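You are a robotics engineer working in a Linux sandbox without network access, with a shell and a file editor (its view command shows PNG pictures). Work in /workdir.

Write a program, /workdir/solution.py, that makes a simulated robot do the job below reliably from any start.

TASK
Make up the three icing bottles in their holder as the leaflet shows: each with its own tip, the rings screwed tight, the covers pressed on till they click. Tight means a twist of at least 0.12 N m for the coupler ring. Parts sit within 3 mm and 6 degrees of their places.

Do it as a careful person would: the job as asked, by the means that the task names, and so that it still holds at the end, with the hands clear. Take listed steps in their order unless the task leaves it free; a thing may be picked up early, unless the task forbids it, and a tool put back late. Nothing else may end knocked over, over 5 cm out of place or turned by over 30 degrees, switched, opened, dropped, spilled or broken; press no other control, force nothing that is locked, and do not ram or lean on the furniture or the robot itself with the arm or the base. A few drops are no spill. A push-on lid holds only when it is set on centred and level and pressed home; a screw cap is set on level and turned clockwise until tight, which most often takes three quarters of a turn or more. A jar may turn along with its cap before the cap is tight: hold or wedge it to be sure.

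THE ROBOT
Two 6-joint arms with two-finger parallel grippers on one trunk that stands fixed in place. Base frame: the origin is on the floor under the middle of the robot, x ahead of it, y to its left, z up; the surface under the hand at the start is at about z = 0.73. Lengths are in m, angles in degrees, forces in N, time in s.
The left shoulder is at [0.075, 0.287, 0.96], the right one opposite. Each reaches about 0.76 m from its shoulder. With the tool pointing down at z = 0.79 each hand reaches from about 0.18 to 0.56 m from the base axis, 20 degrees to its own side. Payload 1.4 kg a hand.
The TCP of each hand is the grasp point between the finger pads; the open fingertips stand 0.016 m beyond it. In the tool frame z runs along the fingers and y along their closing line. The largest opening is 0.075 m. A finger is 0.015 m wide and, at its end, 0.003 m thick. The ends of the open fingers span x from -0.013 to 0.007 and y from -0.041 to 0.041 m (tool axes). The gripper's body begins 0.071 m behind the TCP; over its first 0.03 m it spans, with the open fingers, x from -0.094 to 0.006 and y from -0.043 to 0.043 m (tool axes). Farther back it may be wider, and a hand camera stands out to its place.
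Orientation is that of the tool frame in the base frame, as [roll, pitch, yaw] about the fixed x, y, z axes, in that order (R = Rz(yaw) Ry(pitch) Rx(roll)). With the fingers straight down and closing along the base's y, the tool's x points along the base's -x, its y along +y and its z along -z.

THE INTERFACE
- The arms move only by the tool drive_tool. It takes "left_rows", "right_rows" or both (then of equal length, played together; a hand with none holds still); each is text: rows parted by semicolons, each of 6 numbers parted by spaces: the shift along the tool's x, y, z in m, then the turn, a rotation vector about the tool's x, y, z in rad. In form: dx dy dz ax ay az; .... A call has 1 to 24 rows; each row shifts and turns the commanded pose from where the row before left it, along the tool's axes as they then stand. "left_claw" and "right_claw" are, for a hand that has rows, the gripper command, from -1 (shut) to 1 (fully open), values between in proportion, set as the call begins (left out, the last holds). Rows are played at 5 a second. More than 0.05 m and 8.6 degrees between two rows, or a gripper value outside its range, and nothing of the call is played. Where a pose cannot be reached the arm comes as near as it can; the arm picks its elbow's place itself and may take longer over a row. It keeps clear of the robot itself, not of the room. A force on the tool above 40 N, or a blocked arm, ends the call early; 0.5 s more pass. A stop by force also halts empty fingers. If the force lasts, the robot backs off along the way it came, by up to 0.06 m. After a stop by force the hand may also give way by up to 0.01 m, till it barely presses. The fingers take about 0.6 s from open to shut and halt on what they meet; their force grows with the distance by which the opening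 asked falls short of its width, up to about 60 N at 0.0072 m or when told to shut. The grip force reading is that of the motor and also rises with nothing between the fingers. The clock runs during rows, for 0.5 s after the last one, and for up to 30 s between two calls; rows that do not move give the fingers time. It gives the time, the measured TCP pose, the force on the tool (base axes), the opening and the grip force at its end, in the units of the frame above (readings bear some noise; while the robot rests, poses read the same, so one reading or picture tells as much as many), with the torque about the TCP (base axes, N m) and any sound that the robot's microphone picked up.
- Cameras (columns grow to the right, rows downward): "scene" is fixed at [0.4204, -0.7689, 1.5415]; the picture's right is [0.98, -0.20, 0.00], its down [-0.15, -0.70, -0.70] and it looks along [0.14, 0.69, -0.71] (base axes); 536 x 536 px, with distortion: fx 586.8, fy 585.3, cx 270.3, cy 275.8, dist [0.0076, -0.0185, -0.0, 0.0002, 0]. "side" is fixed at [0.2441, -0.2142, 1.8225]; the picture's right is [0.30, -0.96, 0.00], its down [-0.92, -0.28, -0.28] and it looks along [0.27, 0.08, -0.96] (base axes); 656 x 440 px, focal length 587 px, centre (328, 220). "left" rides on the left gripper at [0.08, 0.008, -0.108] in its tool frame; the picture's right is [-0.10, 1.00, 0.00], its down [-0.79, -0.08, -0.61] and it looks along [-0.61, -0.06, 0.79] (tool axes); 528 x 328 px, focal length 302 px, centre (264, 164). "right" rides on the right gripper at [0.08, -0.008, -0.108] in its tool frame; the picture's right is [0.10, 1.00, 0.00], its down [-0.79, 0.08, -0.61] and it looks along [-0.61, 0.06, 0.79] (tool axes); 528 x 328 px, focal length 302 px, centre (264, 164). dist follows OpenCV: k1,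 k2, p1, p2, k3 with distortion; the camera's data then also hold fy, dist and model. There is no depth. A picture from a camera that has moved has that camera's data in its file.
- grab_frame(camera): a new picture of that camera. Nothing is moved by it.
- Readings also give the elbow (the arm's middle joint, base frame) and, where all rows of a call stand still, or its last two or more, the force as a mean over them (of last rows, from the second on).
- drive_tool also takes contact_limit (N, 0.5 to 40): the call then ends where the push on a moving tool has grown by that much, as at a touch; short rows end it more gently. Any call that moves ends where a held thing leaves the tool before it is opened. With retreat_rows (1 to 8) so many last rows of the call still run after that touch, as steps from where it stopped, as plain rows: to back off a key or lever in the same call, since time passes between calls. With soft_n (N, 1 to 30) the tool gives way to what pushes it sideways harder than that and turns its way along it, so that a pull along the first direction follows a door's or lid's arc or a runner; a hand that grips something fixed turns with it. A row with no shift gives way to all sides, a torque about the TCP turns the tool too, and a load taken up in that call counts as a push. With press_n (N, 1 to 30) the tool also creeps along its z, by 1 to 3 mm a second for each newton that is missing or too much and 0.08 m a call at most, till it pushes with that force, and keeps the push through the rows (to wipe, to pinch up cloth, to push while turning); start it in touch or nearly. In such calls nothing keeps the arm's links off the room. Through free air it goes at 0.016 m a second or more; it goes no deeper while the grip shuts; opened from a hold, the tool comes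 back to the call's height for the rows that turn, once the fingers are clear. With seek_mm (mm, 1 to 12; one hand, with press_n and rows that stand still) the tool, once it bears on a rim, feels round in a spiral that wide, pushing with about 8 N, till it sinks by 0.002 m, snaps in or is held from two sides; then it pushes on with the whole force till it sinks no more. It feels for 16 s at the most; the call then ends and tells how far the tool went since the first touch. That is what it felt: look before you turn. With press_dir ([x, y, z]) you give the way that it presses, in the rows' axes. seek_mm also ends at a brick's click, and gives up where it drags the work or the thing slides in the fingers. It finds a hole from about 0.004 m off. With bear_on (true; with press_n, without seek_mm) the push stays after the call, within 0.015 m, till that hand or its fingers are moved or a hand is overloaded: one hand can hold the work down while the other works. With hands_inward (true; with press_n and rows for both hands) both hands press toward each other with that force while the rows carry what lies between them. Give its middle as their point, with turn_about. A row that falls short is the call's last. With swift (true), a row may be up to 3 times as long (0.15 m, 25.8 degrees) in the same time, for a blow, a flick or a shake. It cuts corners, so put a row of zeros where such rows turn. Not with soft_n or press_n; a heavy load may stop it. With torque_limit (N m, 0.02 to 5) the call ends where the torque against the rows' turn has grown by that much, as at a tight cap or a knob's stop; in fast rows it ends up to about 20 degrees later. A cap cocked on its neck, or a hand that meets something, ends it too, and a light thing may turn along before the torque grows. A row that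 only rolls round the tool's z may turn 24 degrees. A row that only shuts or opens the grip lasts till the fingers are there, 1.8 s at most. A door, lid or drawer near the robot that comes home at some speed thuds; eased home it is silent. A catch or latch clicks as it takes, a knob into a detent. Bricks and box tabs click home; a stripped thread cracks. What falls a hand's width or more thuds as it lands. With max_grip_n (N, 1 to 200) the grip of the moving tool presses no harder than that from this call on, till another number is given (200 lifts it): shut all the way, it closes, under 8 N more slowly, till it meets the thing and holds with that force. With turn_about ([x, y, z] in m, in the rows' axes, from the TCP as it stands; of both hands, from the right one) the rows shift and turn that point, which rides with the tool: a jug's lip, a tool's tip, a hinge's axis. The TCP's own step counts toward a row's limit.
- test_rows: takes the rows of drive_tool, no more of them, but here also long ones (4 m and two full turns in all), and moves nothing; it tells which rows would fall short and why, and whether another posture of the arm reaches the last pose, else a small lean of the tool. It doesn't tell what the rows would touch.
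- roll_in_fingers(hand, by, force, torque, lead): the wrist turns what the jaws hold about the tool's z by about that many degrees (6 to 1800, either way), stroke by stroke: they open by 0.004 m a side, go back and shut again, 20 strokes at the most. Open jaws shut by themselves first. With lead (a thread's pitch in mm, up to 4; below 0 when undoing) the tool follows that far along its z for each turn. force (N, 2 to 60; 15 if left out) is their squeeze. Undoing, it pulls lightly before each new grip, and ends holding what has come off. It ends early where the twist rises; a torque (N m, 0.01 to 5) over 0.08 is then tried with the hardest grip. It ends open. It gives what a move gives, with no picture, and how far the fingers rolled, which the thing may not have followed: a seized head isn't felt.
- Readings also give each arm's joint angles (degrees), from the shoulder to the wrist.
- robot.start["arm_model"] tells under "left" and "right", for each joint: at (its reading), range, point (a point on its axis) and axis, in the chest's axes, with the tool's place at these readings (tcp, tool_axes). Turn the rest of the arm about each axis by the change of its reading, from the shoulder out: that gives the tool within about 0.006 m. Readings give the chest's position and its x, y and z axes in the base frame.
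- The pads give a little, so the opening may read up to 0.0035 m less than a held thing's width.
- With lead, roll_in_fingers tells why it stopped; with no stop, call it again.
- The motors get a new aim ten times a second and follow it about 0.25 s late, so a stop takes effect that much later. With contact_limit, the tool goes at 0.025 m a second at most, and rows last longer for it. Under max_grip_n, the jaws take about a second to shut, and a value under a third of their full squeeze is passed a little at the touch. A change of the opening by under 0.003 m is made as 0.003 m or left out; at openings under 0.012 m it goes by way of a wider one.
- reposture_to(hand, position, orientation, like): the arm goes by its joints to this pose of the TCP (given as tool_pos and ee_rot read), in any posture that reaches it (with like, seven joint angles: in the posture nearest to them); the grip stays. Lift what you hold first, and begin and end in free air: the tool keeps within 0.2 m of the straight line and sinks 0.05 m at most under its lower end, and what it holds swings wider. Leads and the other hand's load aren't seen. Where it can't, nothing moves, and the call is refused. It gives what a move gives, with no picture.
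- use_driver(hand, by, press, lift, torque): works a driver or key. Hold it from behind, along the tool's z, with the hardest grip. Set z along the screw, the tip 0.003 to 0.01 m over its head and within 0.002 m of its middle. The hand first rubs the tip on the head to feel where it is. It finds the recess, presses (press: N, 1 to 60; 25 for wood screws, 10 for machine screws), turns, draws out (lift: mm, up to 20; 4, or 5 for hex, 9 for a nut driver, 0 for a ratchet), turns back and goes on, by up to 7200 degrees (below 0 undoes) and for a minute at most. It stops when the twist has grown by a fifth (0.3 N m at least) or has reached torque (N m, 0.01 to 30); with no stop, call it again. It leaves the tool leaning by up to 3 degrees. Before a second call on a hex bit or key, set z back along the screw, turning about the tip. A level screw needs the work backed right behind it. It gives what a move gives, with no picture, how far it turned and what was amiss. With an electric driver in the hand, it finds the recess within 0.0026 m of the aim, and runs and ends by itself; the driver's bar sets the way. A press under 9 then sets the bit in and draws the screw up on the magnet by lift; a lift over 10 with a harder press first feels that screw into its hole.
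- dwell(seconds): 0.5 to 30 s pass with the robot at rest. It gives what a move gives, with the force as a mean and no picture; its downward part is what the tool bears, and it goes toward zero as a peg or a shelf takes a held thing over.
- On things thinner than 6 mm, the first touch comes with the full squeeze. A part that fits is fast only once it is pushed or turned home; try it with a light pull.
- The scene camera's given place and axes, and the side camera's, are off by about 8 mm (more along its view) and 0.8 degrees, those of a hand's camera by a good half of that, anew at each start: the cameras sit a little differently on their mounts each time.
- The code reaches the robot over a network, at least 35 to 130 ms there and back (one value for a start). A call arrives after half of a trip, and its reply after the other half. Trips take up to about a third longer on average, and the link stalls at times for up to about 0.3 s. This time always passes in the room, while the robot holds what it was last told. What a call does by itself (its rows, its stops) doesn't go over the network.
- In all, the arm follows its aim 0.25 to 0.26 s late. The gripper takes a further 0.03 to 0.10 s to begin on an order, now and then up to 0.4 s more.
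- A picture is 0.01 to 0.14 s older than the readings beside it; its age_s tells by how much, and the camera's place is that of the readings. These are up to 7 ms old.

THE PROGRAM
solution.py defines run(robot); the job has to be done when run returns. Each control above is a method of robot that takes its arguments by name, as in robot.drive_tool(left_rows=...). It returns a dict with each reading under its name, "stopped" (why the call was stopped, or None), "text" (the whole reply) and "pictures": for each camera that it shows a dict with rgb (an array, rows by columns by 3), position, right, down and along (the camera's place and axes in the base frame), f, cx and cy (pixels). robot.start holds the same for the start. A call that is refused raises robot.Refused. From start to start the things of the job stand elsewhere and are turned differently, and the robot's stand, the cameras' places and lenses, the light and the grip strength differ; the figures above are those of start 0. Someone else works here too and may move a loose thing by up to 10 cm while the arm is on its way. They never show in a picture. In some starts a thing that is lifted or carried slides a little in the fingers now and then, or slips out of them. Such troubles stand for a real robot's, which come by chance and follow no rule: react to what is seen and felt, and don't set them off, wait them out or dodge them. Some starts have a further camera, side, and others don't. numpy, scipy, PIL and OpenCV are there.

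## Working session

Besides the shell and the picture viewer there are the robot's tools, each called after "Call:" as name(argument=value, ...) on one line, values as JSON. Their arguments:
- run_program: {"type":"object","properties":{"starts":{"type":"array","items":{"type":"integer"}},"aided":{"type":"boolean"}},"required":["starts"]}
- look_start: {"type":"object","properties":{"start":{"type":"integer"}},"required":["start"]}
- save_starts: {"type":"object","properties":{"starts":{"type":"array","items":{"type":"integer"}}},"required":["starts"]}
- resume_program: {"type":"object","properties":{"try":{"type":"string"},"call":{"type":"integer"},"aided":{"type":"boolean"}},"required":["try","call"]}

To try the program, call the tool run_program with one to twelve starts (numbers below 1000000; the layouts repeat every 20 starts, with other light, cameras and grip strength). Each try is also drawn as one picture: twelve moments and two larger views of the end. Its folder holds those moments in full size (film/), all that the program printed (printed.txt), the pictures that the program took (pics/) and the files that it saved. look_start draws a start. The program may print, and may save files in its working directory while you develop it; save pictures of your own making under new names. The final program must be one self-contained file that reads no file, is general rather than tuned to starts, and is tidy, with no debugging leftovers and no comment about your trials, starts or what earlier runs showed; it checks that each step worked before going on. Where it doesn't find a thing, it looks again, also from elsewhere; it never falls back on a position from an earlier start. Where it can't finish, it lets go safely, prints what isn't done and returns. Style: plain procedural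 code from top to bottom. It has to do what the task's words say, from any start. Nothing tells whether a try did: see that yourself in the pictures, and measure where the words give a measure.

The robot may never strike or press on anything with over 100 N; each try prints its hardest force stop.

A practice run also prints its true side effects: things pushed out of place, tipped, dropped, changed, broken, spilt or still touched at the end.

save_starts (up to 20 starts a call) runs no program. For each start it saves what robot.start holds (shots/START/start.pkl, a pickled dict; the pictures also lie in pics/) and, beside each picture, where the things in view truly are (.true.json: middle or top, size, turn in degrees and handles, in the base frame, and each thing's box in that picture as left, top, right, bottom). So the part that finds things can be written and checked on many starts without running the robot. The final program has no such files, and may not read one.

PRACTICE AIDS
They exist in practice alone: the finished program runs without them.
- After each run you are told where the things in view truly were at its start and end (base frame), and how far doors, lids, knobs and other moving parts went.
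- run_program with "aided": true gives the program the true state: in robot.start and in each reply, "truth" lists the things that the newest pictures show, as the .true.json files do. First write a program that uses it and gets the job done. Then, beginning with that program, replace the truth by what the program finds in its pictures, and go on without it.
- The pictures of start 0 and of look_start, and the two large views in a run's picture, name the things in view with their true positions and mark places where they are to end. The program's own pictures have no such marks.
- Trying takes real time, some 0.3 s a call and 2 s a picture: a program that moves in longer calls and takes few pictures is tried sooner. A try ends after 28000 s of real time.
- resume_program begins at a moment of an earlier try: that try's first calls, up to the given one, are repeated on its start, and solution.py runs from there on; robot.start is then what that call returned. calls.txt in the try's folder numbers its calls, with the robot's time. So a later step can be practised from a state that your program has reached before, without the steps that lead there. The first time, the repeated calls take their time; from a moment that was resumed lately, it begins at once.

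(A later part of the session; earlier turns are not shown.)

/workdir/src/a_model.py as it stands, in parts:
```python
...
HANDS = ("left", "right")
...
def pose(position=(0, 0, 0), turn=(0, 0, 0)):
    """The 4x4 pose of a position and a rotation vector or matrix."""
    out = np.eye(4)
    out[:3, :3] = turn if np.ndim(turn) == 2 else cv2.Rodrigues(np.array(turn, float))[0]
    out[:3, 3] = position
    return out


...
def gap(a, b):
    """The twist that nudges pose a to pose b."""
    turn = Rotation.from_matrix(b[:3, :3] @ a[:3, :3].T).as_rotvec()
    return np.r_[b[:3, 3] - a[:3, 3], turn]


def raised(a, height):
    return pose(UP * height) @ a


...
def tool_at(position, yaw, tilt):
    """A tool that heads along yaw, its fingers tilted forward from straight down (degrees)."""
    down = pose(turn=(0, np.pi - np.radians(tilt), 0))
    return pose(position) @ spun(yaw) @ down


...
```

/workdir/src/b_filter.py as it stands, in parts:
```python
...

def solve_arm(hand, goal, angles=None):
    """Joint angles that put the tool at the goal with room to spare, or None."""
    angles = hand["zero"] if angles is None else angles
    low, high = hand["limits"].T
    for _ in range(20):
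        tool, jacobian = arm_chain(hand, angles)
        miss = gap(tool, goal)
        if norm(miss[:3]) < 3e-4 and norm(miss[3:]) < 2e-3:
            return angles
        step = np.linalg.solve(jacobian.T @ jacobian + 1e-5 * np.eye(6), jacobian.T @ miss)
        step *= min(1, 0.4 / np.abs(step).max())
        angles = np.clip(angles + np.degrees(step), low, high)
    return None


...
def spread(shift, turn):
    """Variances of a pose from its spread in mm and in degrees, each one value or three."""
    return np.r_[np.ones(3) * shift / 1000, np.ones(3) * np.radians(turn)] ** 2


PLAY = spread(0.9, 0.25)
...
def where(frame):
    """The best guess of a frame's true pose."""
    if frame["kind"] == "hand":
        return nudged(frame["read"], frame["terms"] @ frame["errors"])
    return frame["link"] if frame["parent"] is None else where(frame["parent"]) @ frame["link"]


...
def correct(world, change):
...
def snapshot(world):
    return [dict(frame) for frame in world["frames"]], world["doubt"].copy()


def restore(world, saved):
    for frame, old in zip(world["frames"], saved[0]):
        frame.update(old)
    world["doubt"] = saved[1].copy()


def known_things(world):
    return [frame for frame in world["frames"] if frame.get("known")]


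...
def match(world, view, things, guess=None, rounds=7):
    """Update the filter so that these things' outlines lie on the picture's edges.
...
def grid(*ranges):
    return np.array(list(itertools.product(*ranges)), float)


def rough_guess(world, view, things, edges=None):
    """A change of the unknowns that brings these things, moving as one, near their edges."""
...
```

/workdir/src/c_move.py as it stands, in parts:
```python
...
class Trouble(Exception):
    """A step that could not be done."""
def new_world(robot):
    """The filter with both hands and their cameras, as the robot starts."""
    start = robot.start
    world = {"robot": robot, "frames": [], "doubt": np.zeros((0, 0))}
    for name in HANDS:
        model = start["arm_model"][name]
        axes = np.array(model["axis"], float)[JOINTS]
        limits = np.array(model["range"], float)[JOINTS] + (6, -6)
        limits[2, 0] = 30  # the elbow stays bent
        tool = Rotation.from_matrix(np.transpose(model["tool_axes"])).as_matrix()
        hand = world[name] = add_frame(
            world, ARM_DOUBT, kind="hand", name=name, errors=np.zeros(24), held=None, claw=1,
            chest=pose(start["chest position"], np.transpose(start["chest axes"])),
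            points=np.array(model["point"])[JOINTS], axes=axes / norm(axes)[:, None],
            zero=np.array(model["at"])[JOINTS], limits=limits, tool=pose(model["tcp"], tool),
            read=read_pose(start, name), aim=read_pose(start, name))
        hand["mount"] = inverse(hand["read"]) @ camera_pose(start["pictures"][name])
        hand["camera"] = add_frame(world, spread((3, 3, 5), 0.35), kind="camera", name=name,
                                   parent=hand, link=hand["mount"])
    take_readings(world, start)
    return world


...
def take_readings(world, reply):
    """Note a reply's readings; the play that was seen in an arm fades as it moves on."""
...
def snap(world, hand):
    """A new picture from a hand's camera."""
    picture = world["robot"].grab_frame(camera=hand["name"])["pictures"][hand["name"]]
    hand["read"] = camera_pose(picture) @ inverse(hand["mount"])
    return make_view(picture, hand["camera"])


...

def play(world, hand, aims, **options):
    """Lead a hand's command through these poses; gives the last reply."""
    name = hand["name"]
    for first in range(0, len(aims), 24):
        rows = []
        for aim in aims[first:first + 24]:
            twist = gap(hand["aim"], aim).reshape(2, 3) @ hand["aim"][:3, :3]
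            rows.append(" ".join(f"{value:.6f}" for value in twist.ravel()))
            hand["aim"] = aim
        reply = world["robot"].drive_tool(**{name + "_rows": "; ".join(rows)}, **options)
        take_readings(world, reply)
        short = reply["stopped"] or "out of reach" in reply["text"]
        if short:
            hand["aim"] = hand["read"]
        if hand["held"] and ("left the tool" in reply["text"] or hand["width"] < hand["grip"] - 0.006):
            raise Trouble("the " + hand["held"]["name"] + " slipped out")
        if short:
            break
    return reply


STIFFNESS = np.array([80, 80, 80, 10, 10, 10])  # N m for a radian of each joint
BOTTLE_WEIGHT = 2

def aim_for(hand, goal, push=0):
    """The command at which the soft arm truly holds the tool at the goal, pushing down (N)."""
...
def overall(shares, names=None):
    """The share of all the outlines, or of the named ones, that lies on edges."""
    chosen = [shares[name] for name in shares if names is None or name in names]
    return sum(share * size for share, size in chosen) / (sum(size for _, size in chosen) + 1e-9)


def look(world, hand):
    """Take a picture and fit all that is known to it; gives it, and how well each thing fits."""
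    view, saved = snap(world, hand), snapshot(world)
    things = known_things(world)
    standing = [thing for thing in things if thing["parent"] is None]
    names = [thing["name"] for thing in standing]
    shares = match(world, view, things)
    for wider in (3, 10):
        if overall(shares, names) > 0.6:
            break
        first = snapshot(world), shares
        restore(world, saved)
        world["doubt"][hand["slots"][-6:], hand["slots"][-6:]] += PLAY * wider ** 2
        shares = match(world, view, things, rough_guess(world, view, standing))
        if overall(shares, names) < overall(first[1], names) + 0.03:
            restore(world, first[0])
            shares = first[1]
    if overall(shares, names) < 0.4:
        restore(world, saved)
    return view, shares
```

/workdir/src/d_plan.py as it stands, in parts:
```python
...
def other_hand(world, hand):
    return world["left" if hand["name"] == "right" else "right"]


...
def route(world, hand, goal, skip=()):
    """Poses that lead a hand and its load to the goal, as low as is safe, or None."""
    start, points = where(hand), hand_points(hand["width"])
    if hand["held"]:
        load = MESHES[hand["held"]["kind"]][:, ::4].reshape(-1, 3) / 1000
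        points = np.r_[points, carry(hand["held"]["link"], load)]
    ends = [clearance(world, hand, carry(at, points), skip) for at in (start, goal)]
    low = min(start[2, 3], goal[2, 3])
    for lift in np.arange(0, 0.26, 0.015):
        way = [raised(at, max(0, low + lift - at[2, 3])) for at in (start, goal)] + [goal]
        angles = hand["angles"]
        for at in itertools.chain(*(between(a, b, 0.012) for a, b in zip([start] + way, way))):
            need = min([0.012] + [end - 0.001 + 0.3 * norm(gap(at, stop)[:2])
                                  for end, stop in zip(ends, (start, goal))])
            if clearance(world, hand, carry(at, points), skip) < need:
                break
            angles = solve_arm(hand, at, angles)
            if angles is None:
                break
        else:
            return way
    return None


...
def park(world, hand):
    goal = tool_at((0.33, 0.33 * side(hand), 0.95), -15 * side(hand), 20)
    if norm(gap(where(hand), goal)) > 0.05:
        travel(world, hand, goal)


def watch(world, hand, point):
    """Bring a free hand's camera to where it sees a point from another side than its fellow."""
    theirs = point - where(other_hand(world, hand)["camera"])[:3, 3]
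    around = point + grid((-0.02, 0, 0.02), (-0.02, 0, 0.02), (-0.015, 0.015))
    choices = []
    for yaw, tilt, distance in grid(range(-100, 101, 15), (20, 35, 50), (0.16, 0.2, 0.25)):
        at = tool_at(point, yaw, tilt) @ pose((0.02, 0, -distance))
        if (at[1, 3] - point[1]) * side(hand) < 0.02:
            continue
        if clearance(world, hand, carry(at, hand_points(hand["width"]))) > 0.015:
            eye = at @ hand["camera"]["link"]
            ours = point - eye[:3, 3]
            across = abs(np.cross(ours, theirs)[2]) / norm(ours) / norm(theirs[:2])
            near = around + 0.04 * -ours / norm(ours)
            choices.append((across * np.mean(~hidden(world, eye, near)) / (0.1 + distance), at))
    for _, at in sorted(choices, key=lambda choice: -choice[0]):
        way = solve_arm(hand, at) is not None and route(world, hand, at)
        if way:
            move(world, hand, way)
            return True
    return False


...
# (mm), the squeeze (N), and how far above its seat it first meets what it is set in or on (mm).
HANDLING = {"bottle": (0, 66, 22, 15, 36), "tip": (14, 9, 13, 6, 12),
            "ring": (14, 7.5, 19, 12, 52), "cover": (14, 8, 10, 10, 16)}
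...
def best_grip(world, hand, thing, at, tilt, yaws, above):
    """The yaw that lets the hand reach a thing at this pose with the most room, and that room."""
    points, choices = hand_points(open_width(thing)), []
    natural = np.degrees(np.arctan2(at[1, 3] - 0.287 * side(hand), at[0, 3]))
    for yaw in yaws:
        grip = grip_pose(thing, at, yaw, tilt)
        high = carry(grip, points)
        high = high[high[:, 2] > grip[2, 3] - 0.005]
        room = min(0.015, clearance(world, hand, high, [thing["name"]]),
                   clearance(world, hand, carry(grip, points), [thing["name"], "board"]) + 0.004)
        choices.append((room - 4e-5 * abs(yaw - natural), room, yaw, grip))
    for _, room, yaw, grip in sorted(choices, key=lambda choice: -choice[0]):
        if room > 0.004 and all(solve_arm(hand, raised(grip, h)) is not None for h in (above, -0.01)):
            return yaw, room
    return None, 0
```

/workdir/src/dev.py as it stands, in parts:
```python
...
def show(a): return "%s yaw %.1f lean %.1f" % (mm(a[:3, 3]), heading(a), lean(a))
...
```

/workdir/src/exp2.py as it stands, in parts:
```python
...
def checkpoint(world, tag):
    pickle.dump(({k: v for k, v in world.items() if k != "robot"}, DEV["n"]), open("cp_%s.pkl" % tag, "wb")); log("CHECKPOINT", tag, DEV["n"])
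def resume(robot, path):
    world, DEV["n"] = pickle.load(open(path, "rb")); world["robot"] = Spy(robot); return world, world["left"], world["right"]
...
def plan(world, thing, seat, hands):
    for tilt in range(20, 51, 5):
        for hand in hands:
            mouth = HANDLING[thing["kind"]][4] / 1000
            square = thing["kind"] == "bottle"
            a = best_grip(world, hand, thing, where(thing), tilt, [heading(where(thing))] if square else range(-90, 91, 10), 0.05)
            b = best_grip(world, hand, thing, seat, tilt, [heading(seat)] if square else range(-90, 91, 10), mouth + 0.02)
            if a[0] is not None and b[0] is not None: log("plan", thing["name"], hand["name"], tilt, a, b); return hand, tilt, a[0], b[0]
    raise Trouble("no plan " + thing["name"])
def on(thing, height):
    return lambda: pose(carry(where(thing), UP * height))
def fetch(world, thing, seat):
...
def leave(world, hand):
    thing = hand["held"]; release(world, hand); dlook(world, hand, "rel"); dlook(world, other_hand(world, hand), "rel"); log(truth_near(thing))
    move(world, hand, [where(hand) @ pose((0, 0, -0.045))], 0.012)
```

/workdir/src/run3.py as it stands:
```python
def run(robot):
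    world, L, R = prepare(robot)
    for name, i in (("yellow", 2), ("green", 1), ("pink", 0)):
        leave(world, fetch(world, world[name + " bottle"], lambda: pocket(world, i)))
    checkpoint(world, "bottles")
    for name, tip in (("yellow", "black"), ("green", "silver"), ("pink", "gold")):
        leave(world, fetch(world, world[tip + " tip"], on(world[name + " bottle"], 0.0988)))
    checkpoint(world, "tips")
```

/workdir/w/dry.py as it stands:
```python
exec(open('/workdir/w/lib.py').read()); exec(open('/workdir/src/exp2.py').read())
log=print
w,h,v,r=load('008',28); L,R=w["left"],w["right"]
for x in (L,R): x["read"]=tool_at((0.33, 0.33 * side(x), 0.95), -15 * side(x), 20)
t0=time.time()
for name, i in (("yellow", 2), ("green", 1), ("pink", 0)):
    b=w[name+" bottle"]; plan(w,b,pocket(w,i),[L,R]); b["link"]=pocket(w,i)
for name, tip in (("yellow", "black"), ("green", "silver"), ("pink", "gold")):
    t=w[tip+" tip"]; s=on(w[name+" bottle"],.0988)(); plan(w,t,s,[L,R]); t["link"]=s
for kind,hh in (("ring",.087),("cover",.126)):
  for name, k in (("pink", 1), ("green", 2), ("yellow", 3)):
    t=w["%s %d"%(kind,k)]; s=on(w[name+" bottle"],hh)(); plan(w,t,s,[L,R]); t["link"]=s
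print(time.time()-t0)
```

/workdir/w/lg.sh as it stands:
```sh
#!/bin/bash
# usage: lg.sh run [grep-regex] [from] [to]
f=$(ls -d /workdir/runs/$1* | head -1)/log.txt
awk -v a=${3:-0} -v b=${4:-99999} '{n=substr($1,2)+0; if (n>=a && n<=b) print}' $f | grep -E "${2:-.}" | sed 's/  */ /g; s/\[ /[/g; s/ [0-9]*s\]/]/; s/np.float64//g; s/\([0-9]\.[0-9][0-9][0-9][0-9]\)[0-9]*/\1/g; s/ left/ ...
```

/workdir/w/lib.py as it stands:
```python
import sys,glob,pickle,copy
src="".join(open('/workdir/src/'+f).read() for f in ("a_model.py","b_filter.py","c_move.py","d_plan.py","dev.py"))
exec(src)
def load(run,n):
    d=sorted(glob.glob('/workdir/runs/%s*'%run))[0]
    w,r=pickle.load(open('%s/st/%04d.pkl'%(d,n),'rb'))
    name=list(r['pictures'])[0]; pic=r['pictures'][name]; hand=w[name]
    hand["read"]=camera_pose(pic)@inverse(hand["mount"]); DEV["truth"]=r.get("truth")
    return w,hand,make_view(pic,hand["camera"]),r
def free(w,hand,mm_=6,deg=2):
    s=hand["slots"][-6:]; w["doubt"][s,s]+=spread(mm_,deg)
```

View /workdir/w/m.png

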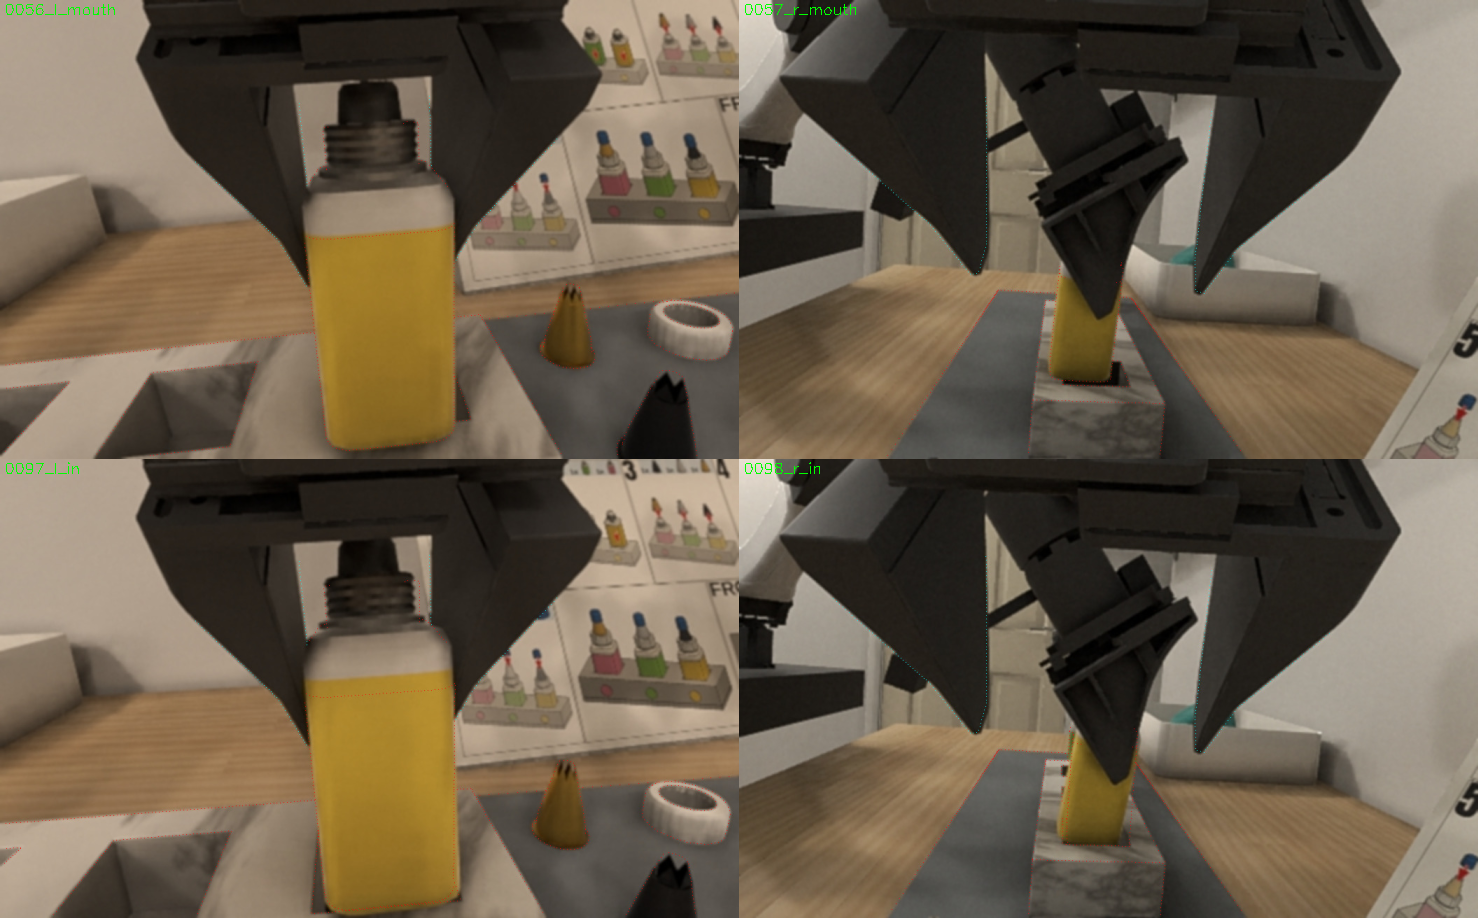

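```bash
cd /workdir; cat > w/t9.py <<'EOF'
exec(open('/workdir/w/lib.py').read())
w,h,v,r=load('010',40); print(h["angles"],show(h["read"]),h["limits"].T)
h["limits"][2,0]=0
for z in (.85,.865,.88,.895,.91):
  for tilt in (35,40,45):
    g=tool_at((.529,-.046,z),0,tilt); a=aim_for(h,g); print(z,tilt,solve_arm(h,g),solve_arm(h,a))
EOF
python3 w/t9.py; sed -n 38,41p runs/010_start0/calls.txt | cut -c1-200; python3 - <<'EOF'
import pickle
s=pickle.load(open('/workdir/shots/0/start.pkl','rb')); print(s["arm_model"]["left"])
EOF
```

```text
[ 38.8  70.   19.1  66.  110.7  35.7] [532.9 -35.4 879.7] yaw 1.8 lean 148.5 [[-142.  -82.   30.  -82.    8. -112.]
 [ 167.  112.  169.   82.  172.  112.]]
0.85 35 [ 40.2  60.4  46.5  45.  111.7  34.7] [ 39.2  65.2  35.8  51.1 111.   35.4]
0.85 40 [ 41.1  55.4  57.7  34.6 115.   33.8] [ 40.2  58.8  50.   39.  114.4  34.7]
0.85 45 [ 42.1  51.9  66.6  24.9 118.3  32.6] [ 41.1  54.7  60.   28.7 117.7  33.5]
0.865 35 [ 40.2  60.2  43.4  48.3 111.7  34.7] [ 39.2  65.7  31.3  55.  111.   35.4]
0.865 40 [ 41.1  54.8  55.5  37.4 115.   33.8] [ 40.2  58.3  47.5  42.  114.4  34.7]
0.865 45 [ 42.1  51.   64.9  27.6 118.3  32.6] [ 41.1  53.8  58.1  31.4 117.7  33.5]
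0.88 35 [ 40.2  60.5  39.5  51.9 111.7  34.7] [ 39.2  67.4  24.6  60.1 111.   35.4]
0.88 40 [ 41.1  54.4  52.9  40.5 115.   33.8] [ 40.2  58.1  44.5  45.2 114.4  34.7]
0.88 45 [ 42.1  50.2  62.8  30.4 118.3  32.6] [ 41.1  53.1  55.9  34.3 117.7  33.5]
0.895 35 [ 40.2  61.3  34.5  56.1 111.7  34.7] None
0.895 40 [ 41.1  54.2  49.8  43.7 115.   33.8] [ 40.2  58.3  40.8  48.8 114.4  34.7]
0.895 45 [ 42.1  49.6  60.4  33.4 118.3  32.6] [ 41.1  52.7  53.3  37.3 117.7  33.5]
0.91 35 [ 40.2  63.4  26.8  61.6 111.7  34.7] None
0.91 40 [ 41.1  54.3  46.1  47.3 115.   33.8] [ 40.2  58.9  36.1  52.8 114.4  34.7]
0.91 45 [ 42.1  49.2  57.7  36.5 118.3  32.6] [ 41.1  52.5  50.3  40.6 117.7  33.5]
38 54.2 s grab_frame
39 58.3 s drive_tool
40 58.4 s grab_frame
41 63.2 s drive_tool
{'at': [40.8, 10.49, 0.0, 87.85, 81.81, 89.78, 40.64], 'range': [[-148.0, 173.0], [-88.0, 118.0], [0.0, 0.0], [2.0, 175.0], [-88.0, 88.0], [2.0, 178.0], [-118.0, 118.0]], 'point': [[0.06, 0.3, -0.0409], [0.0751, 0.2869, 0.0], [0.0751, 0.2869, 0.0], [0.1115, 0.2555, 0.2596], [0.3016, 0.0914, 0.2834], [0.3314, 0.0657, 0.2093], [0.3013, 0.0915, 0.1741]], 'axis': [[0.0, 0.0, -1.0], [0.6535, 0.757, 0.0], [0.0, 0.0, 0.0], [0.6535, 0.757, 0.0], [0.6535, 0.757, 0.0], [0.757, -0.6535, -0.0026], [0.0045, 0.0012, 1.0]], 'slides': [False, False, False, False, False, False, False], 'tcp': [0.2567, 0.0915, 0.0433], 'tool_axes': [[-1.0, 0.0029, 0.0045], [0.0029, 1.0, -0.0013], [-0.0045, -0.0012, -1.0]]}
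```

```bash
cd /workdir; python3 - <<'EOF'
s=open('src/b_filter.py').read()
s=s.replace('''def solve_arm(hand, goal, angles=None):
    """Joint angles that put the tool at the goal with room to spare, or None."""
    angles = hand["zero"] if angles is None else angles
    low, high = hand["limits"].T
''','''def solve_arm(hand, goal, angles=None, bend=25):
    """Joint angles that put the tool at the goal with the elbow bent at least so far, or None."""
    angles = hand["zero"] if angles is None else angles
    low, high = hand["limits"].T.copy()
    low[2] = bend
''')
open('src/b_filter.py','w').write(s)
s=open('src/c_move.py').read()
s=s.replace('''        limits[2, 0] = 30  # the elbow stays bent
''','')
a=s.index('def play('); b=s.index('STIFFNESS =')
s=s[:a]+'''def play(world, hand, aims, **options):
    """Lead a hand's command through these poses; gives the last reply."""
    name = hand["name"]
    for first in range(0, len(aims), 24):
        rows = []
        for aim in aims[first:first + 24]:
            twist = gap(hand["aim"], aim).reshape(2, 3) @ hand["aim"][:3, :3]
            rows.append(" ".join(f"{value:.6f}" for value in twist.ravel()))
            hand["aim"] = aim
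        reply = world["robot"].drive_tool(**{name + "_rows": "; ".join(rows)}, **options)
        take_readings(world, reply)
        reply["short"] = bool(reply["stopped"]) or "out of reach" in reply["text"]
        if reply["short"]:
            hand["aim"] = hand["read"] if reply["stopped"] else aim_for(hand, where(hand))
        if hand["held"] and ("left the tool" in reply["text"] or hand["width"] < hand["grip"] - 0.006):
            raise Trouble("the " + hand["held"]["name"] + " slipped out")
        if reply["short"]:
            take_readings(world, world["robot"].dwell(seconds=0.5))
            break
    return reply


'''+s[b:]
a=s.index('def look(')
s=s[:a]+'''def loosen_grip(world, hand, shift, turn):
    """Allow that a held thing has slid (mm) and swung (degrees) between the pads."""
    link, slots = hand["held"]["link"], hand["held"]["slots"]
    back = link[:3, :3].T
    mapping = np.block([[back, back @ np.cross(np.eye(3), -link[:3, 3])], [0 * back, back]])
    variances = spread((shift, 0.1 * shift, shift), (0.3 * turn, turn, 0.3 * turn))
    world["doubt"][np.ix_(slots, slots)] += mapping @ np.diag(variances) @ mapping.T


def refit(world, view, saved, shares, things, widen):
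    """Try a poor fit of these things anew with more doubt; it is kept if it is clearly better."""
    names, first = [thing["name"] for thing in things], snapshot(world)
    restore(world, saved)
    widen()
    widened = snapshot(world)
    guess = rough_guess(world, view, things)
    again = match(world, view, known_things(world), guess)
    if overall(again, names) > max(0.5, overall(shares, names) + 0.1):
        restore(world, widened)
        correct(world, guess)
        saved = snapshot(world)
        restore(world, widened)
        return saved, match(world, view, known_things(world), guess)
    restore(world, first)
    return saved, shares


def look(world, hand):
    """Take a picture and fit all that is known to it; gives it, and how well each thing fits."""
    view = snap(world, hand)
    holding = [world[name] for name in HANDS if world[name]["held"]]
    for holder in holding:
        loosen_grip(world, holder, 0.4, 0.7)
    saved = snapshot(world)
    shares = match(world, view, known_things(world))
    standing = [thing for thing in known_things(world) if thing["parent"] is None]
    names = [thing["name"] for thing in standing]
    if overall(shares, names) < 0.5:
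        play_slots = hand["slots"][-6:]
        def widen():
            world["doubt"][play_slots, play_slots] += 16 * PLAY
        saved, shares = refit(world, view, saved, shares, standing, widen)
    for holder in holding:
        if shares.get(holder["held"]["name"], (1,))[0] < 0.6:
            saved, shares = refit(world, view, saved, shares, [holder["held"]],
                                  lambda: loosen_grip(world, holder, 4, 8))
    return view, shares
'''
open('src/c_move.py','w').write(s)
s=open('src/d_plan.py').read()
s=s.replace("angles = solve_arm(hand, at, angles)","angles = solve_arm(hand, at, angles, min(41, hand[\"angles\"][2] - 3))")
s=s.replace("solve_arm(hand, raised(grip, h)) is not None","solve_arm(hand, raised(grip, h), bend=45) is not None")
s=s.replace("way = solve_arm(hand, at) is not None","way = solve_arm(hand, at, bend=45) is not None")
s=s.replace('"bottle": (0, 66, 22, 15, 36)','"bottle": (0, 66, 22, 30, 36)')
open('src/d_plan.py','w').write(s)
EOF
OMP_NUM_THREADS=1 python3 w/dry.py | sed 's/np.float64//g' | cut -c1-90; ./mk.sh a_model.py b_filter.py c_move.py d_plan.py dev.py exp1.py exp2.py run3.py
```

```text
plan yellow bottle left 40 ((13.996280932699376), 0.015) ((0.021440291115090406), 0.015)
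plan green bottle left 25 ((-8.999371138225541), 0.015) ((0.021440291115090406), (0.014523
plan pink bottle left 20 ((5.993128330022573), 0.015) ((0.021440291115090406), (0.01424879
plan black tip right 25 (10, 0.015) (20, 0.015)
plan silver tip left 30 (-40, 0.015) (-30, 0.015)
plan gold tip right 45 (10, (0.007536009336860548)) (30, 0.015)
plan ring 1 left 45 (-50, (0.013235346862538574)) (-20, 0.015)
plan ring 2 right 35 (10, (0.013968001432646423)) (20, 0.015)
plan ring 3 right 25 (10, (0.014850180113511132)) (20, 0.015)
plan cover 1 right 45 (0, (0.013724125297382646)) (40, 0.015)
plan cover 2 right 35 (0, (0.014437073815512066)) (30, 0.015)
plan cover 3 right 25 (0, 0.015) (20, 0.015)
9.471119403839111
```

Call:
run_program(starts=[0], aided=true)

```text
start 0: the program crashed; ended at 210 s after 170 calls; force stops 0; side effects: none; picture: runs/011_start0/film.png
truly, at the start (base frame, m): marble bottle holder middle [0.532, 0.035, 0.761], turned -90.0 degrees; pink icing bottle middle [0.582, 0.335, 0.793], turned -84.0 degrees; gold piping tip middle [0.597, -0.15, 0.759], turned -90.0 degrees; green icing bottle middle [0.542, 0.235, 0.793], turned -99.0 degrees; silver piping tip middle [0.447, -0.15, 0.759], turned -90.0 degrees; yellow icing bottle middle [0.472, 0.335, 0.793], turned -76.0 degrees; black piping tip middle [0.522, -0.15, 0.759], turned -90.0 degrees; coupler ring middle [0.447, -0.22, 0.746], turned 180.0 degrees; tip cover middle [0.447, -0.285, 0.748], turned 180.0 degrees; coupler ring middle [0.522, -0.22, 0.746], turned 180.0 degrees; tip cover middle [0.522, -0.285, 0.748], turned 180.0 degrees; coupler ring middle [0.597, -0.22, 0.746], turned 180.0 degrees; tip cover middle [0.597, -0.285, 0.748], turned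 180.0 degrees; bottle board middle [0.522, 0.035, 0.734], turned -90.0 degrees
truly, at the end (base frame, m): marble bottle holder middle [0.532, 0.035, 0.761], turned -90.0 degrees; pink icing bottle middle [0.532, 0.117, 0.802], turned -90.0 degrees; gold piping tip middle [0.597, -0.15, 0.759], turned -90.0 degrees; green icing bottle middle [0.532, 0.034, 0.802], turned -90.0 degrees; silver piping tip middle [0.447, -0.15, 0.759], turned -90.0 degrees; yellow icing bottle middle [0.533, -0.047, 0.802], turned -90.0 degrees; black piping tip middle [0.522, -0.15, 0.759], turned -90.0 degrees; coupler ring middle [0.447, -0.22, 0.746], turned 180.0 degrees; tip cover middle [0.447, -0.285, 0.748], turned 180.0 degrees; coupler ring middle [0.522, -0.22, 0.746], turned 180.0 degrees; tip cover middle [0.522, -0.285, 0.748], turned 180.0 degrees; coupler ring middle [0.597, -0.22, 0.746], turned 180.0 degrees; tip cover middle [0.597, -0.285, 0.748], turned 180.0 degrees; bottle board middle [0.522, 0.035, 0.734], turned -90.0 degrees
Traceback (most recent call last):
  File "solution.py", line 1020, in run
    leave(world, fetch(world, world[tip + " tip"], on(world[name + " bottle"], 0.0988)))
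                 ~~~~~^^^^^^^^^^^^^^^^^^^^^^^^^^^^^^^^^^^^^^^^^^^^^^^^^^^^^^^^^^^^^^^^^
  File "solution.py", line 1000, in fetch
    for h in HANDS: park(world, world[h])
                    ~~~~^^^^^^^^^^^^^^^^^
  File "solution.py", line 791, in park
    travel(world, hand, goal)
    ~~~~~~^^^^^^^^^^^^^^^^^^^
  File "solution.py", line 780, in travel
    raise Trouble("no free way for the " + hand["name"] + " hand")
<run_path>.Trouble: no free way for the left hand
```

```bash
cd /workdir; w/lg.sh 011 'est|lowered|plan|REPLY|watch True|watch False|refind|shut|TROU|CHECK' 26 | cut -c1-130
```

```text
[26] plan yellow bottle L 40 ((13.9756), 0.015) ((0.0365), 0.015)
[35] shut L at [472. 334.8 803.9] yaw 14.2 lean 139.8 miss [-0.6 0. -0.5] [-0.2 0.2 -0.2] lag [-0.8 -0.1 -2.5] [-0.1 0.3 0.1] F [-
[37] est [473.7 334.7 806.8] lean 0.1 | true [0.472, 0.334, 0.807] yaw -76.0 tilt 0
[40] watch True [503.5 -212.4 896.7] yaw 79.5 lean 130.0
[41] est [530.7 -49.2 855.2] lean 0.4 | true [0.531, -0.049, 0.855] yaw -90.0 tilt 0
[45] est [530.9 -48.5 841.8] lean 0.3 | true [0.53, -0.049, 0.841] yaw -90.0 tilt 0
[69] lowered 0.4 bearing 17.3 L at [532. -47.4 813.4] yaw 0.4 lean 139.6 miss [-0.4 0.6 -0.4] [0.1 0.2 -0. ] lag [4.9 -1.3 -4.3] [
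[71] est [533.2 -47.2 802.7] lean 0.3 | true [0.533, -0.047, 0.803] yaw -90.0 tilt 0
[75] est [533.4 -46.9 802.5] lean 0.3 | true [0.533, -0.047, 0.802] yaw -90.0 tilt 0
[78] plan green bottle L 25 ((-9.0113), 0.015) ((0.0754), 0.015)
[88] shut L at [540.3 235.4 801.9] yaw -8.8 lean 154.9 miss [0.9 -0.1 1.7] [0. 0.1 -0.2] lag [0.3 0.4 -3.1] [0.2 0.2 -0.2] F [0.2 
[90] est [541.9 235. 803.6] lean 0.6 | true [0.541, 0.235, 0.804] yaw -99.0 tilt 0
[93] watch True [425. -94. 896.2] yaw 49.7 lean 130.0
[94] est [532. 34. 859.9] lean 1.0 | true [0.531, 0.033, 0.86] yaw -91.0 tilt 1
[98] est [532.6 35. 843.7] lean 0.2 | true [0.532, 0.035, 0.844] yaw -90.0 tilt 1
[117] lowered -0.3 bearing 18.8 L at [529.8 35.7 811. ] yaw -0.0 lean 154.3 miss [-0.1 -0.2 0.3] [0.1 0.2 0. ] lag [4.3 -1.8 -9.2]
[119] est [532.5 34.5 802.4] lean 0.6 | true [0.532, 0.034, 0.803] yaw -90.0 tilt 0
[123] est [532.1 34.4 802.7] lean 0.2 | true [0.532, 0.034, 0.802] yaw -90.0 tilt 0
[126] plan pink bottle L 20 ((5.9806), 0.015) ((-0.0042), 0.015)
[135] shut L at [580.9 334.9 803.4] yaw 6.1 lean 159.9 miss [0.2 0.1 0.2] [-0.1 0.1 -0.1] lag [-0.3 -0.3 -3.9] [-0.1 0.4 -0.2] F [
[137] est [582.2 334.7 801.7] lean 0.8 | true [0.581, 0.334, 0.802] yaw -84.0 tilt 0
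[140] watch True [425.4 -13.2 896.9] yaw 49.3 lean 129.8
[141] est [533.3 115. 859.9] lean 1.3 | true [0.533, 0.115, 0.86] yaw -90.0 tilt 2
[145] est [532.5 115.9 844.8] lean 0.4 | true [0.532, 0.115, 0.845] yaw -90.0 tilt 1
[163] lowered -0.1 bearing 18.4 L at [528.9 116.3 813. ] yaw -0.1 lean 159.4 miss [0.7 1.2 0.1] [0.1 0.3 0.2] lag [4.7 -0.2 -10.4]
[165] est [531.9 117.4 802.6] lean 0.6 | true [0.531, 0.117, 0.803] yaw -90.0 tilt 0
[169] est [531.5 117.2 802.7] lean 0.2 | true [0.532, 0.117, 0.802] yaw -90.0 tilt 0
[170] CHECKPOINT bottles 170
```

```bash
cd /workdir; python3 - <<'EOF'
s=open('src/exp2.py').read()
s=s.replace('''0.045))], 0.012)
''','''0.045))], 0.012); park(world, other_hand(world, hand))
''')
open('src/exp2.py','w').write(s)
EOF
cat > src/run3.py <<'EOF'
def run(robot):
    world, L, R = resume(robot, "/workdir/runs/011_start0/cp_bottles.pkl"); park(world, R)
    for name, tip in (("yellow", "black"), ("green", "silver"), ("pink", "gold")):
        leave(world, fetch(world, world[tip + " tip"], on(world[name + " bottle"], 0.0988)))
    checkpoint(world, "tips")
EOF
./mk.sh a_model.py b_filter.py c_move.py d_plan.py dev.py exp1.py exp2.py run3.py; tail -2 runs/011_start0/calls.txt
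```

```text
169 207.6 s grab_frame
170 209.8 s drive_tool
```

Call:
resume_program(try="011_start0", call=170, aided=true)

```text
start 0: the program crashed; ended at 287 s after 55 calls; force stops 0; side effects: nozzle green is still touched; picture: runs/012_start0/film.png
truly, at the start (base frame, m): marble bottle holder middle [0.532, 0.035, 0.761], turned -90.0 degrees; pink icing bottle middle [0.582, 0.335, 0.793], turned -84.0 degrees; gold piping tip middle [0.597, -0.15, 0.759], turned -90.0 degrees; green icing bottle middle [0.542, 0.235, 0.793], turned -99.0 degrees; silver piping tip middle [0.447, -0.15, 0.759], turned -90.0 degrees; yellow icing bottle middle [0.472, 0.335, 0.793], turned -76.0 degrees; black piping tip middle [0.522, -0.15, 0.759], turned -90.0 degrees; coupler ring middle [0.447, -0.22, 0.746], turned 180.0 degrees; tip cover middle [0.447, -0.285, 0.748], turned 180.0 degrees; coupler ring middle [0.522, -0.22, 0.746], turned 180.0 degrees; tip cover middle [0.522, -0.285, 0.748], turned 180.0 degrees; coupler ring middle [0.597, -0.22, 0.746], turned 180.0 degrees; tip cover middle [0.597, -0.285, 0.748], turned 180.0 degrees; bottle board middle [0.522, 0.035, 0.734], turned -90.0 degrees
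truly, at the end (base frame, m): marble bottle holder middle [0.532, 0.035, 0.761], turned -90.0 degrees; pink icing bottle middle [0.532, 0.117, 0.802], turned -90.0 degrees; gold piping tip middle [0.597, -0.15, 0.759], turned -90.0 degrees; green icing bottle middle [0.532, 0.034, 0.802], turned -90.0 degrees; silver piping tip middle [0.45, -0.152, 0.766], turned -106.0 degrees; yellow icing bottle middle [0.533, -0.047, 0.802], turned -91.0 degrees; black piping tip middle [0.533, -0.046, 0.868], turned -93.0 degrees; coupler ring middle [0.447, -0.22, 0.746], turned 180.0 degrees; tip cover middle [0.447, -0.285, 0.748], turned 180.0 degrees; coupler ring middle [0.522, -0.22, 0.746], turned 180.0 degrees; tip cover middle [0.522, -0.285, 0.748], turned 180.0 degrees; coupler ring middle [0.597, -0.22, 0.746], turned 180.0 degrees; tip cover middle [0.597, -0.285, 0.748], turned 180.0 degrees; bottle board middle [0.522, 0.035, 0.734], turned -90.0 degrees; icing bottle leaflet middle [0.801, -0.315, 0.863], turned -85.0 degrees
Traceback (most recent call last):
  File "solution.py", line 1017, in run
    leave(world, fetch(world, world[tip + " tip"], on(world[name + " bottle"], 0.0988)))
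                 ~~~~~^^^^^^^^^^^^^^^^^^^^^^^^^^^^^^^^^^^^^^^^^^^^^^^^^^^^^^^^^^^^^^^^^
  File "solution.py", line 1004, in fetch
    take(world, hand, thing, a, tilt); put(world, hand, seat, b); return hand
                                       ~~~^^^^^^^^^^^^^^^^^^^^^^
  File "solution.py", line 977, in put
    travel(world, hand, goal(mouth + 0.014)); dlook(world, hand, "hover")
    ~~~~~~^^^^^^^^^^^^^^^^^^^^^^^^^^^^^^^^^^
  File "solution.py", line 780, in travel
    raise Trouble("no free way for the " + hand["name"] + " hand")
<run_path>.Trouble: no free way for the left hand
```

```bash
cd /workdir; ls runs | tail -1; w/lg.sh 012 'est|lowered|plan|REPLY|watch True|watch False|refind|shut|TROU|CHECK' 26 | sed 's/lag.*F//' | cut -c1-150
```

```text
012_start0
[172] plan black tip R 25 (10, 0.015) (20, 0.015)
[182] shut R at [516.6 -151.8 758.4] yaw 9.8 lean 154.8 miss [-1.3 0.7 0.9] [0.1 0.2 0.2]  [0.9 -0.1 0.1] w 25.5 g 7.8
[184] est [519.9 -151.2 768.5] lean 0.8 | true [0.521, -0.151, 0.768] yaw -103.0 tilt 1
[187] watch True [485.9 80.8 946.7] yaw -69.3 lean 130.0
[188] est [535. -48.9 894. ] lean 0.1 | true [0.535, -0.048, 0.894] yaw -93.0 tilt 0
[192] est [533.3 -47.9 884.3] lean 0.1 | true [0.533, -0.048, 0.884] yaw -93.0 tilt 0
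[204] lowered 0.1 bearing 16.4 R at [527.6 -48.9 865.9] yaw 20.0 lean 154.5 miss [-1.2 -0.9 -0.1] [-0.2 0.5 -0. ]  [-2.9 -1.7 4.2] w 25.8 g 8.2
[206] est [534. -46.5 867.8] lean 0.4 | true [0.534, -0.046, 0.868] yaw -93.0 tilt 0
[210] est [533.8 -46.8 868.1] lean 0.9 | true [0.533, -0.046, 0.868] yaw -93.0 tilt 0
[213] plan silver tip L 30 (-40, 0.015) (-30, 0.015)
[223] shut L at [441.5 -145.5 758. ] yaw -40.0 lean 149.8 miss [-0.5 0.6 0.6] [0. 0.3 0. ]  [0.3 1.1 0.5] w 25.8 g 7.8
[225] est [448.1 -150.5 767.2] lean 0.5 | true [0.45, -0.152, 0.766] yaw -106.0 tilt 0
[225] TROUBLE no free way for the L hand [442. -145.7 764.9] yaw -40.0 lean 150.0
```

```bash
cd /workdir; python3 - <<'EOF'
s=open('src/d_plan.py').read()
s=s.replace('''    for lift in np.arange(0, 0.26, 0.015):
        way = [raised(at, max(0, low + lift - at[2, 3])) for at in (start, goal)] + [goal]
''','''    for back, lift in grid((0, 0.06, 0.12), np.arange(0, 0.26, 0.015)):
        way = [raised(at, max(0, low + lift - at[2, 3])) for at in (start, goal)] + [goal]
        if back:
            way[:1] = [start @ pose((0, 0, -0.03))] + [pose((-back, 0, 0)) @ at for at in way[:2]]
''')
open('src/d_plan.py','w').write(s)
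s=open('src/exp2.py').read()
s=s.replace("else range(-90, 91, 10), 0.05)","else range(-90, 91, 10), max(0.05, seat[2, 3] + mouth + 0.02 - where(thing)[2, 3]))")
open('src/exp2.py','w').write(s)
EOF
cat > src/run3.py <<'EOF'
def run(robot):
    world, L, R = resume(robot, "/workdir/runs/011_start0/cp_bottles.pkl"); park(world, R)
    for name, tip in (("yellow", "black"), ("green", "silver"), ("pink", "gold")):
        leave(world, fetch(world, world[tip + " tip"], on(world[name + " bottle"], 0.0995)))
    checkpoint(world, "tips")
    hand = fetch(world, world["ring 1"], on(world["yellow bottle"], 0.09))
    checkpoint(world, "ring")
EOF
./mk.sh a_model.py b_filter.py c_move.py d_plan.py dev.py exp1.py exp2.py run3.py
```

```text
(no output)
```

Call:
resume_program(try="011_start0", call=170, aided=true)

```text
start 0: the program ran to its end; ended at 449 s after 180 calls; force stops 0; side effects: coupler pink is still touched; picture: runs/013_start0/film.png
truly, at the start (base frame, m): marble bottle holder middle [0.532, 0.035, 0.761], turned -90.0 degrees; pink icing bottle middle [0.582, 0.335, 0.793], turned -84.0 degrees; gold piping tip middle [0.597, -0.15, 0.759], turned -90.0 degrees; green icing bottle middle [0.542, 0.235, 0.793], turned -99.0 degrees; silver piping tip middle [0.447, -0.15, 0.759], turned -90.0 degrees; yellow icing bottle middle [0.472, 0.335, 0.793], turned -76.0 degrees; black piping tip middle [0.522, -0.15, 0.759], turned -90.0 degrees; coupler ring middle [0.447, -0.22, 0.746], turned 180.0 degrees; tip cover middle [0.447, -0.285, 0.748], turned 180.0 degrees; coupler ring middle [0.522, -0.22, 0.746], turned 180.0 degrees; tip cover middle [0.522, -0.285, 0.748], turned 180.0 degrees; coupler ring middle [0.597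, -0.22, 0.746], turned 180.0 degrees; tip cover middle [0.597, -0.285, 0.748], turned 180.0 degrees; bottle board middle [0.522, 0.035, 0.734], turned -90.0 degrees
truly, at the end (base frame, m): marble bottle holder middle [0.532, 0.035, 0.761], turned -90.0 degrees; pink icing bottle middle [0.532, 0.117, 0.802], turned -90.0 degrees; gold piping tip middle [0.532, 0.117, 0.868], turned -82.0 degrees; green icing bottle middle [0.532, 0.034, 0.802], turned -90.0 degrees; silver piping tip middle [0.697, -0.062, 0.739], turned 22.0 degrees; yellow icing bottle middle [0.533, -0.047, 0.802], turned -90.0 degrees; black piping tip middle [0.533, -0.046, 0.868], turned -92.0 degrees; coupler ring middle [0.534, -0.045, 0.855], turned -169.0 degrees; tip cover middle [0.447, -0.285, 0.748], turned 180.0 degrees; coupler ring middle [0.522, -0.22, 0.746], turned 180.0 degrees; tip cover middle [0.522, -0.285, 0.748], turned 180.0 degrees; coupler ring middle [0.597, -0.22, 0.746], turned 180.0 degrees; tip cover middle [0.597, -0.285, 0.748], turned 180.0 degrees; bottle board middle [0.522, 0.035, 0.734], turned -90.0 degrees; icing bottle leaflet middle [0.801, -0.315, 0.863], turned -85.0 degrees
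```

```bash
cd /workdir; ls runs | tail -1; w/lg.sh 013 'est|lowered|plan|REPLY|watch False|refind|shut|TROU|CHECK' 211 | sed 's/lag.*F//' | cut -c1-150
```

```text
013_start0
[213] plan silver tip L 35 (-40, 0.015) (-30, 0.015)
[223] shut L at [440.1 -145.1 757.4] yaw -39.9 lean 144.6 miss [0.2 0.7 0.5] [0.2 0.4 -0.1]  [-0.6 0.6 0.1] w 25.8 g 7.9
[225] est [446.8 -149.8 767.2] lean 1.3 | true [0.45, -0.153, 0.767] yaw -108.0 tilt 1
[229] est [530.1 34.9 893. ] lean 0.4 | true [0.533, 0.032, 0.893] yaw -98.0 tilt 1
[233] est [532.1 34.2 885. ] lean 0.7 | true [0.535, 0.031, 0.885] yaw -98.0 tilt 0
[242] lowered 6.4 bearing 16.5 L at [528.9 36.3 871.8] yaw -30.0 lean 143.6 miss [-3.5 2.5 -6.4] [0.6 1.1 -0. ]  [1.3 0.4 2.5] w 25.8 g 7.7
[244] est [536.5 32.7 874.6] lean 1.2 | true [0.552, 0.023, 0.865] yaw -105.0 tilt 49
[246] REPLY drive_tool None ['heard: thud']
[248] est [536.8 32.9 875.2] lean 1.6 | true [0.534, -0.047, 0.868] yaw -93.0 tilt 0
[251] plan gold tip R 45 (10, (0.0075)) (30, 0.015)
[261] shut R at [586.7 -151.7 755.4] yaw 9.8 lean 134.8 miss [-0.1 -0.1 0.7] [-0.3 0.1 0.2]  [0.8 0. 0.2] w 25.5 g 7.9
[263] est [594.5 -150.1 768.6] lean 0.4 | true [0.596, -0.15, 0.768] yaw -103.0 tilt 1
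[267] est [533.3 116.3 897.1] lean 0.2 | true [0.533, 0.117, 0.897] yaw -83.0 tilt 0
[270] est [532.6 116.6 886. ] lean 0.4 | true [0.533, 0.117, 0.886] yaw -83.0 tilt 0
[293] lowered 1.0 bearing 16.7 R at [524.2 113.5 864.8] yaw 30.0 lean 134.3 miss [-2.1 -1.8 -1. ] [-0.6 1. 0. ]  [1.8 2.2 2.1] w 25.8 g 8.6
[295] est [533.6 119.2 868.3] lean 1.1 | true [0.534, 0.119, 0.868] yaw -83.0 tilt 1
[299] est [532.9 118. 868.8] lean 1.6 | true [0.532, 0.117, 0.868] yaw -82.0 tilt 0
[301] CHECKPOINT tips 301
[302] plan ring 1 R 25 (10, (0.0149)) (20, 0.015)
[311] shut R at [440.2 -222. 757.8] yaw 9.7 lean 154.9 miss [0.2 0.7 0. ] [0.1 0.1 0.3]  [-0.1 -1. 0.5] w 36.5 g 12.5
[313] est [445.4 -220.7 757.9] lean 0.6 | true [0.446, -0.221, 0.758] yaw -180.0 tilt 0
[317] est [533.7 -47.6 913.4] lean 0.3 | true [0.533, -0.048, 0.913] yaw -170.0 tilt 1
[321] est [533.7 -47. 901.7] lean 0.1 | true [0.533, -0.047, 0.902] yaw -170.0 tilt 0
[348] lowered 9.1 bearing 18.6 R at [527.9 -47.6 866.2] yaw 20.2 lean 153.9 miss [-1.6 -2.1 -9.1] [-0.4 0.7 -0.2]  [4.1 1. 5.2] w 36.5 g 12.1
[350] est [534.4 -44.6 854.2] lean 0.5 | true [0.534, -0.045, 0.855] yaw -169.0 tilt 2
[350] CHECKPOINT ring 350
```

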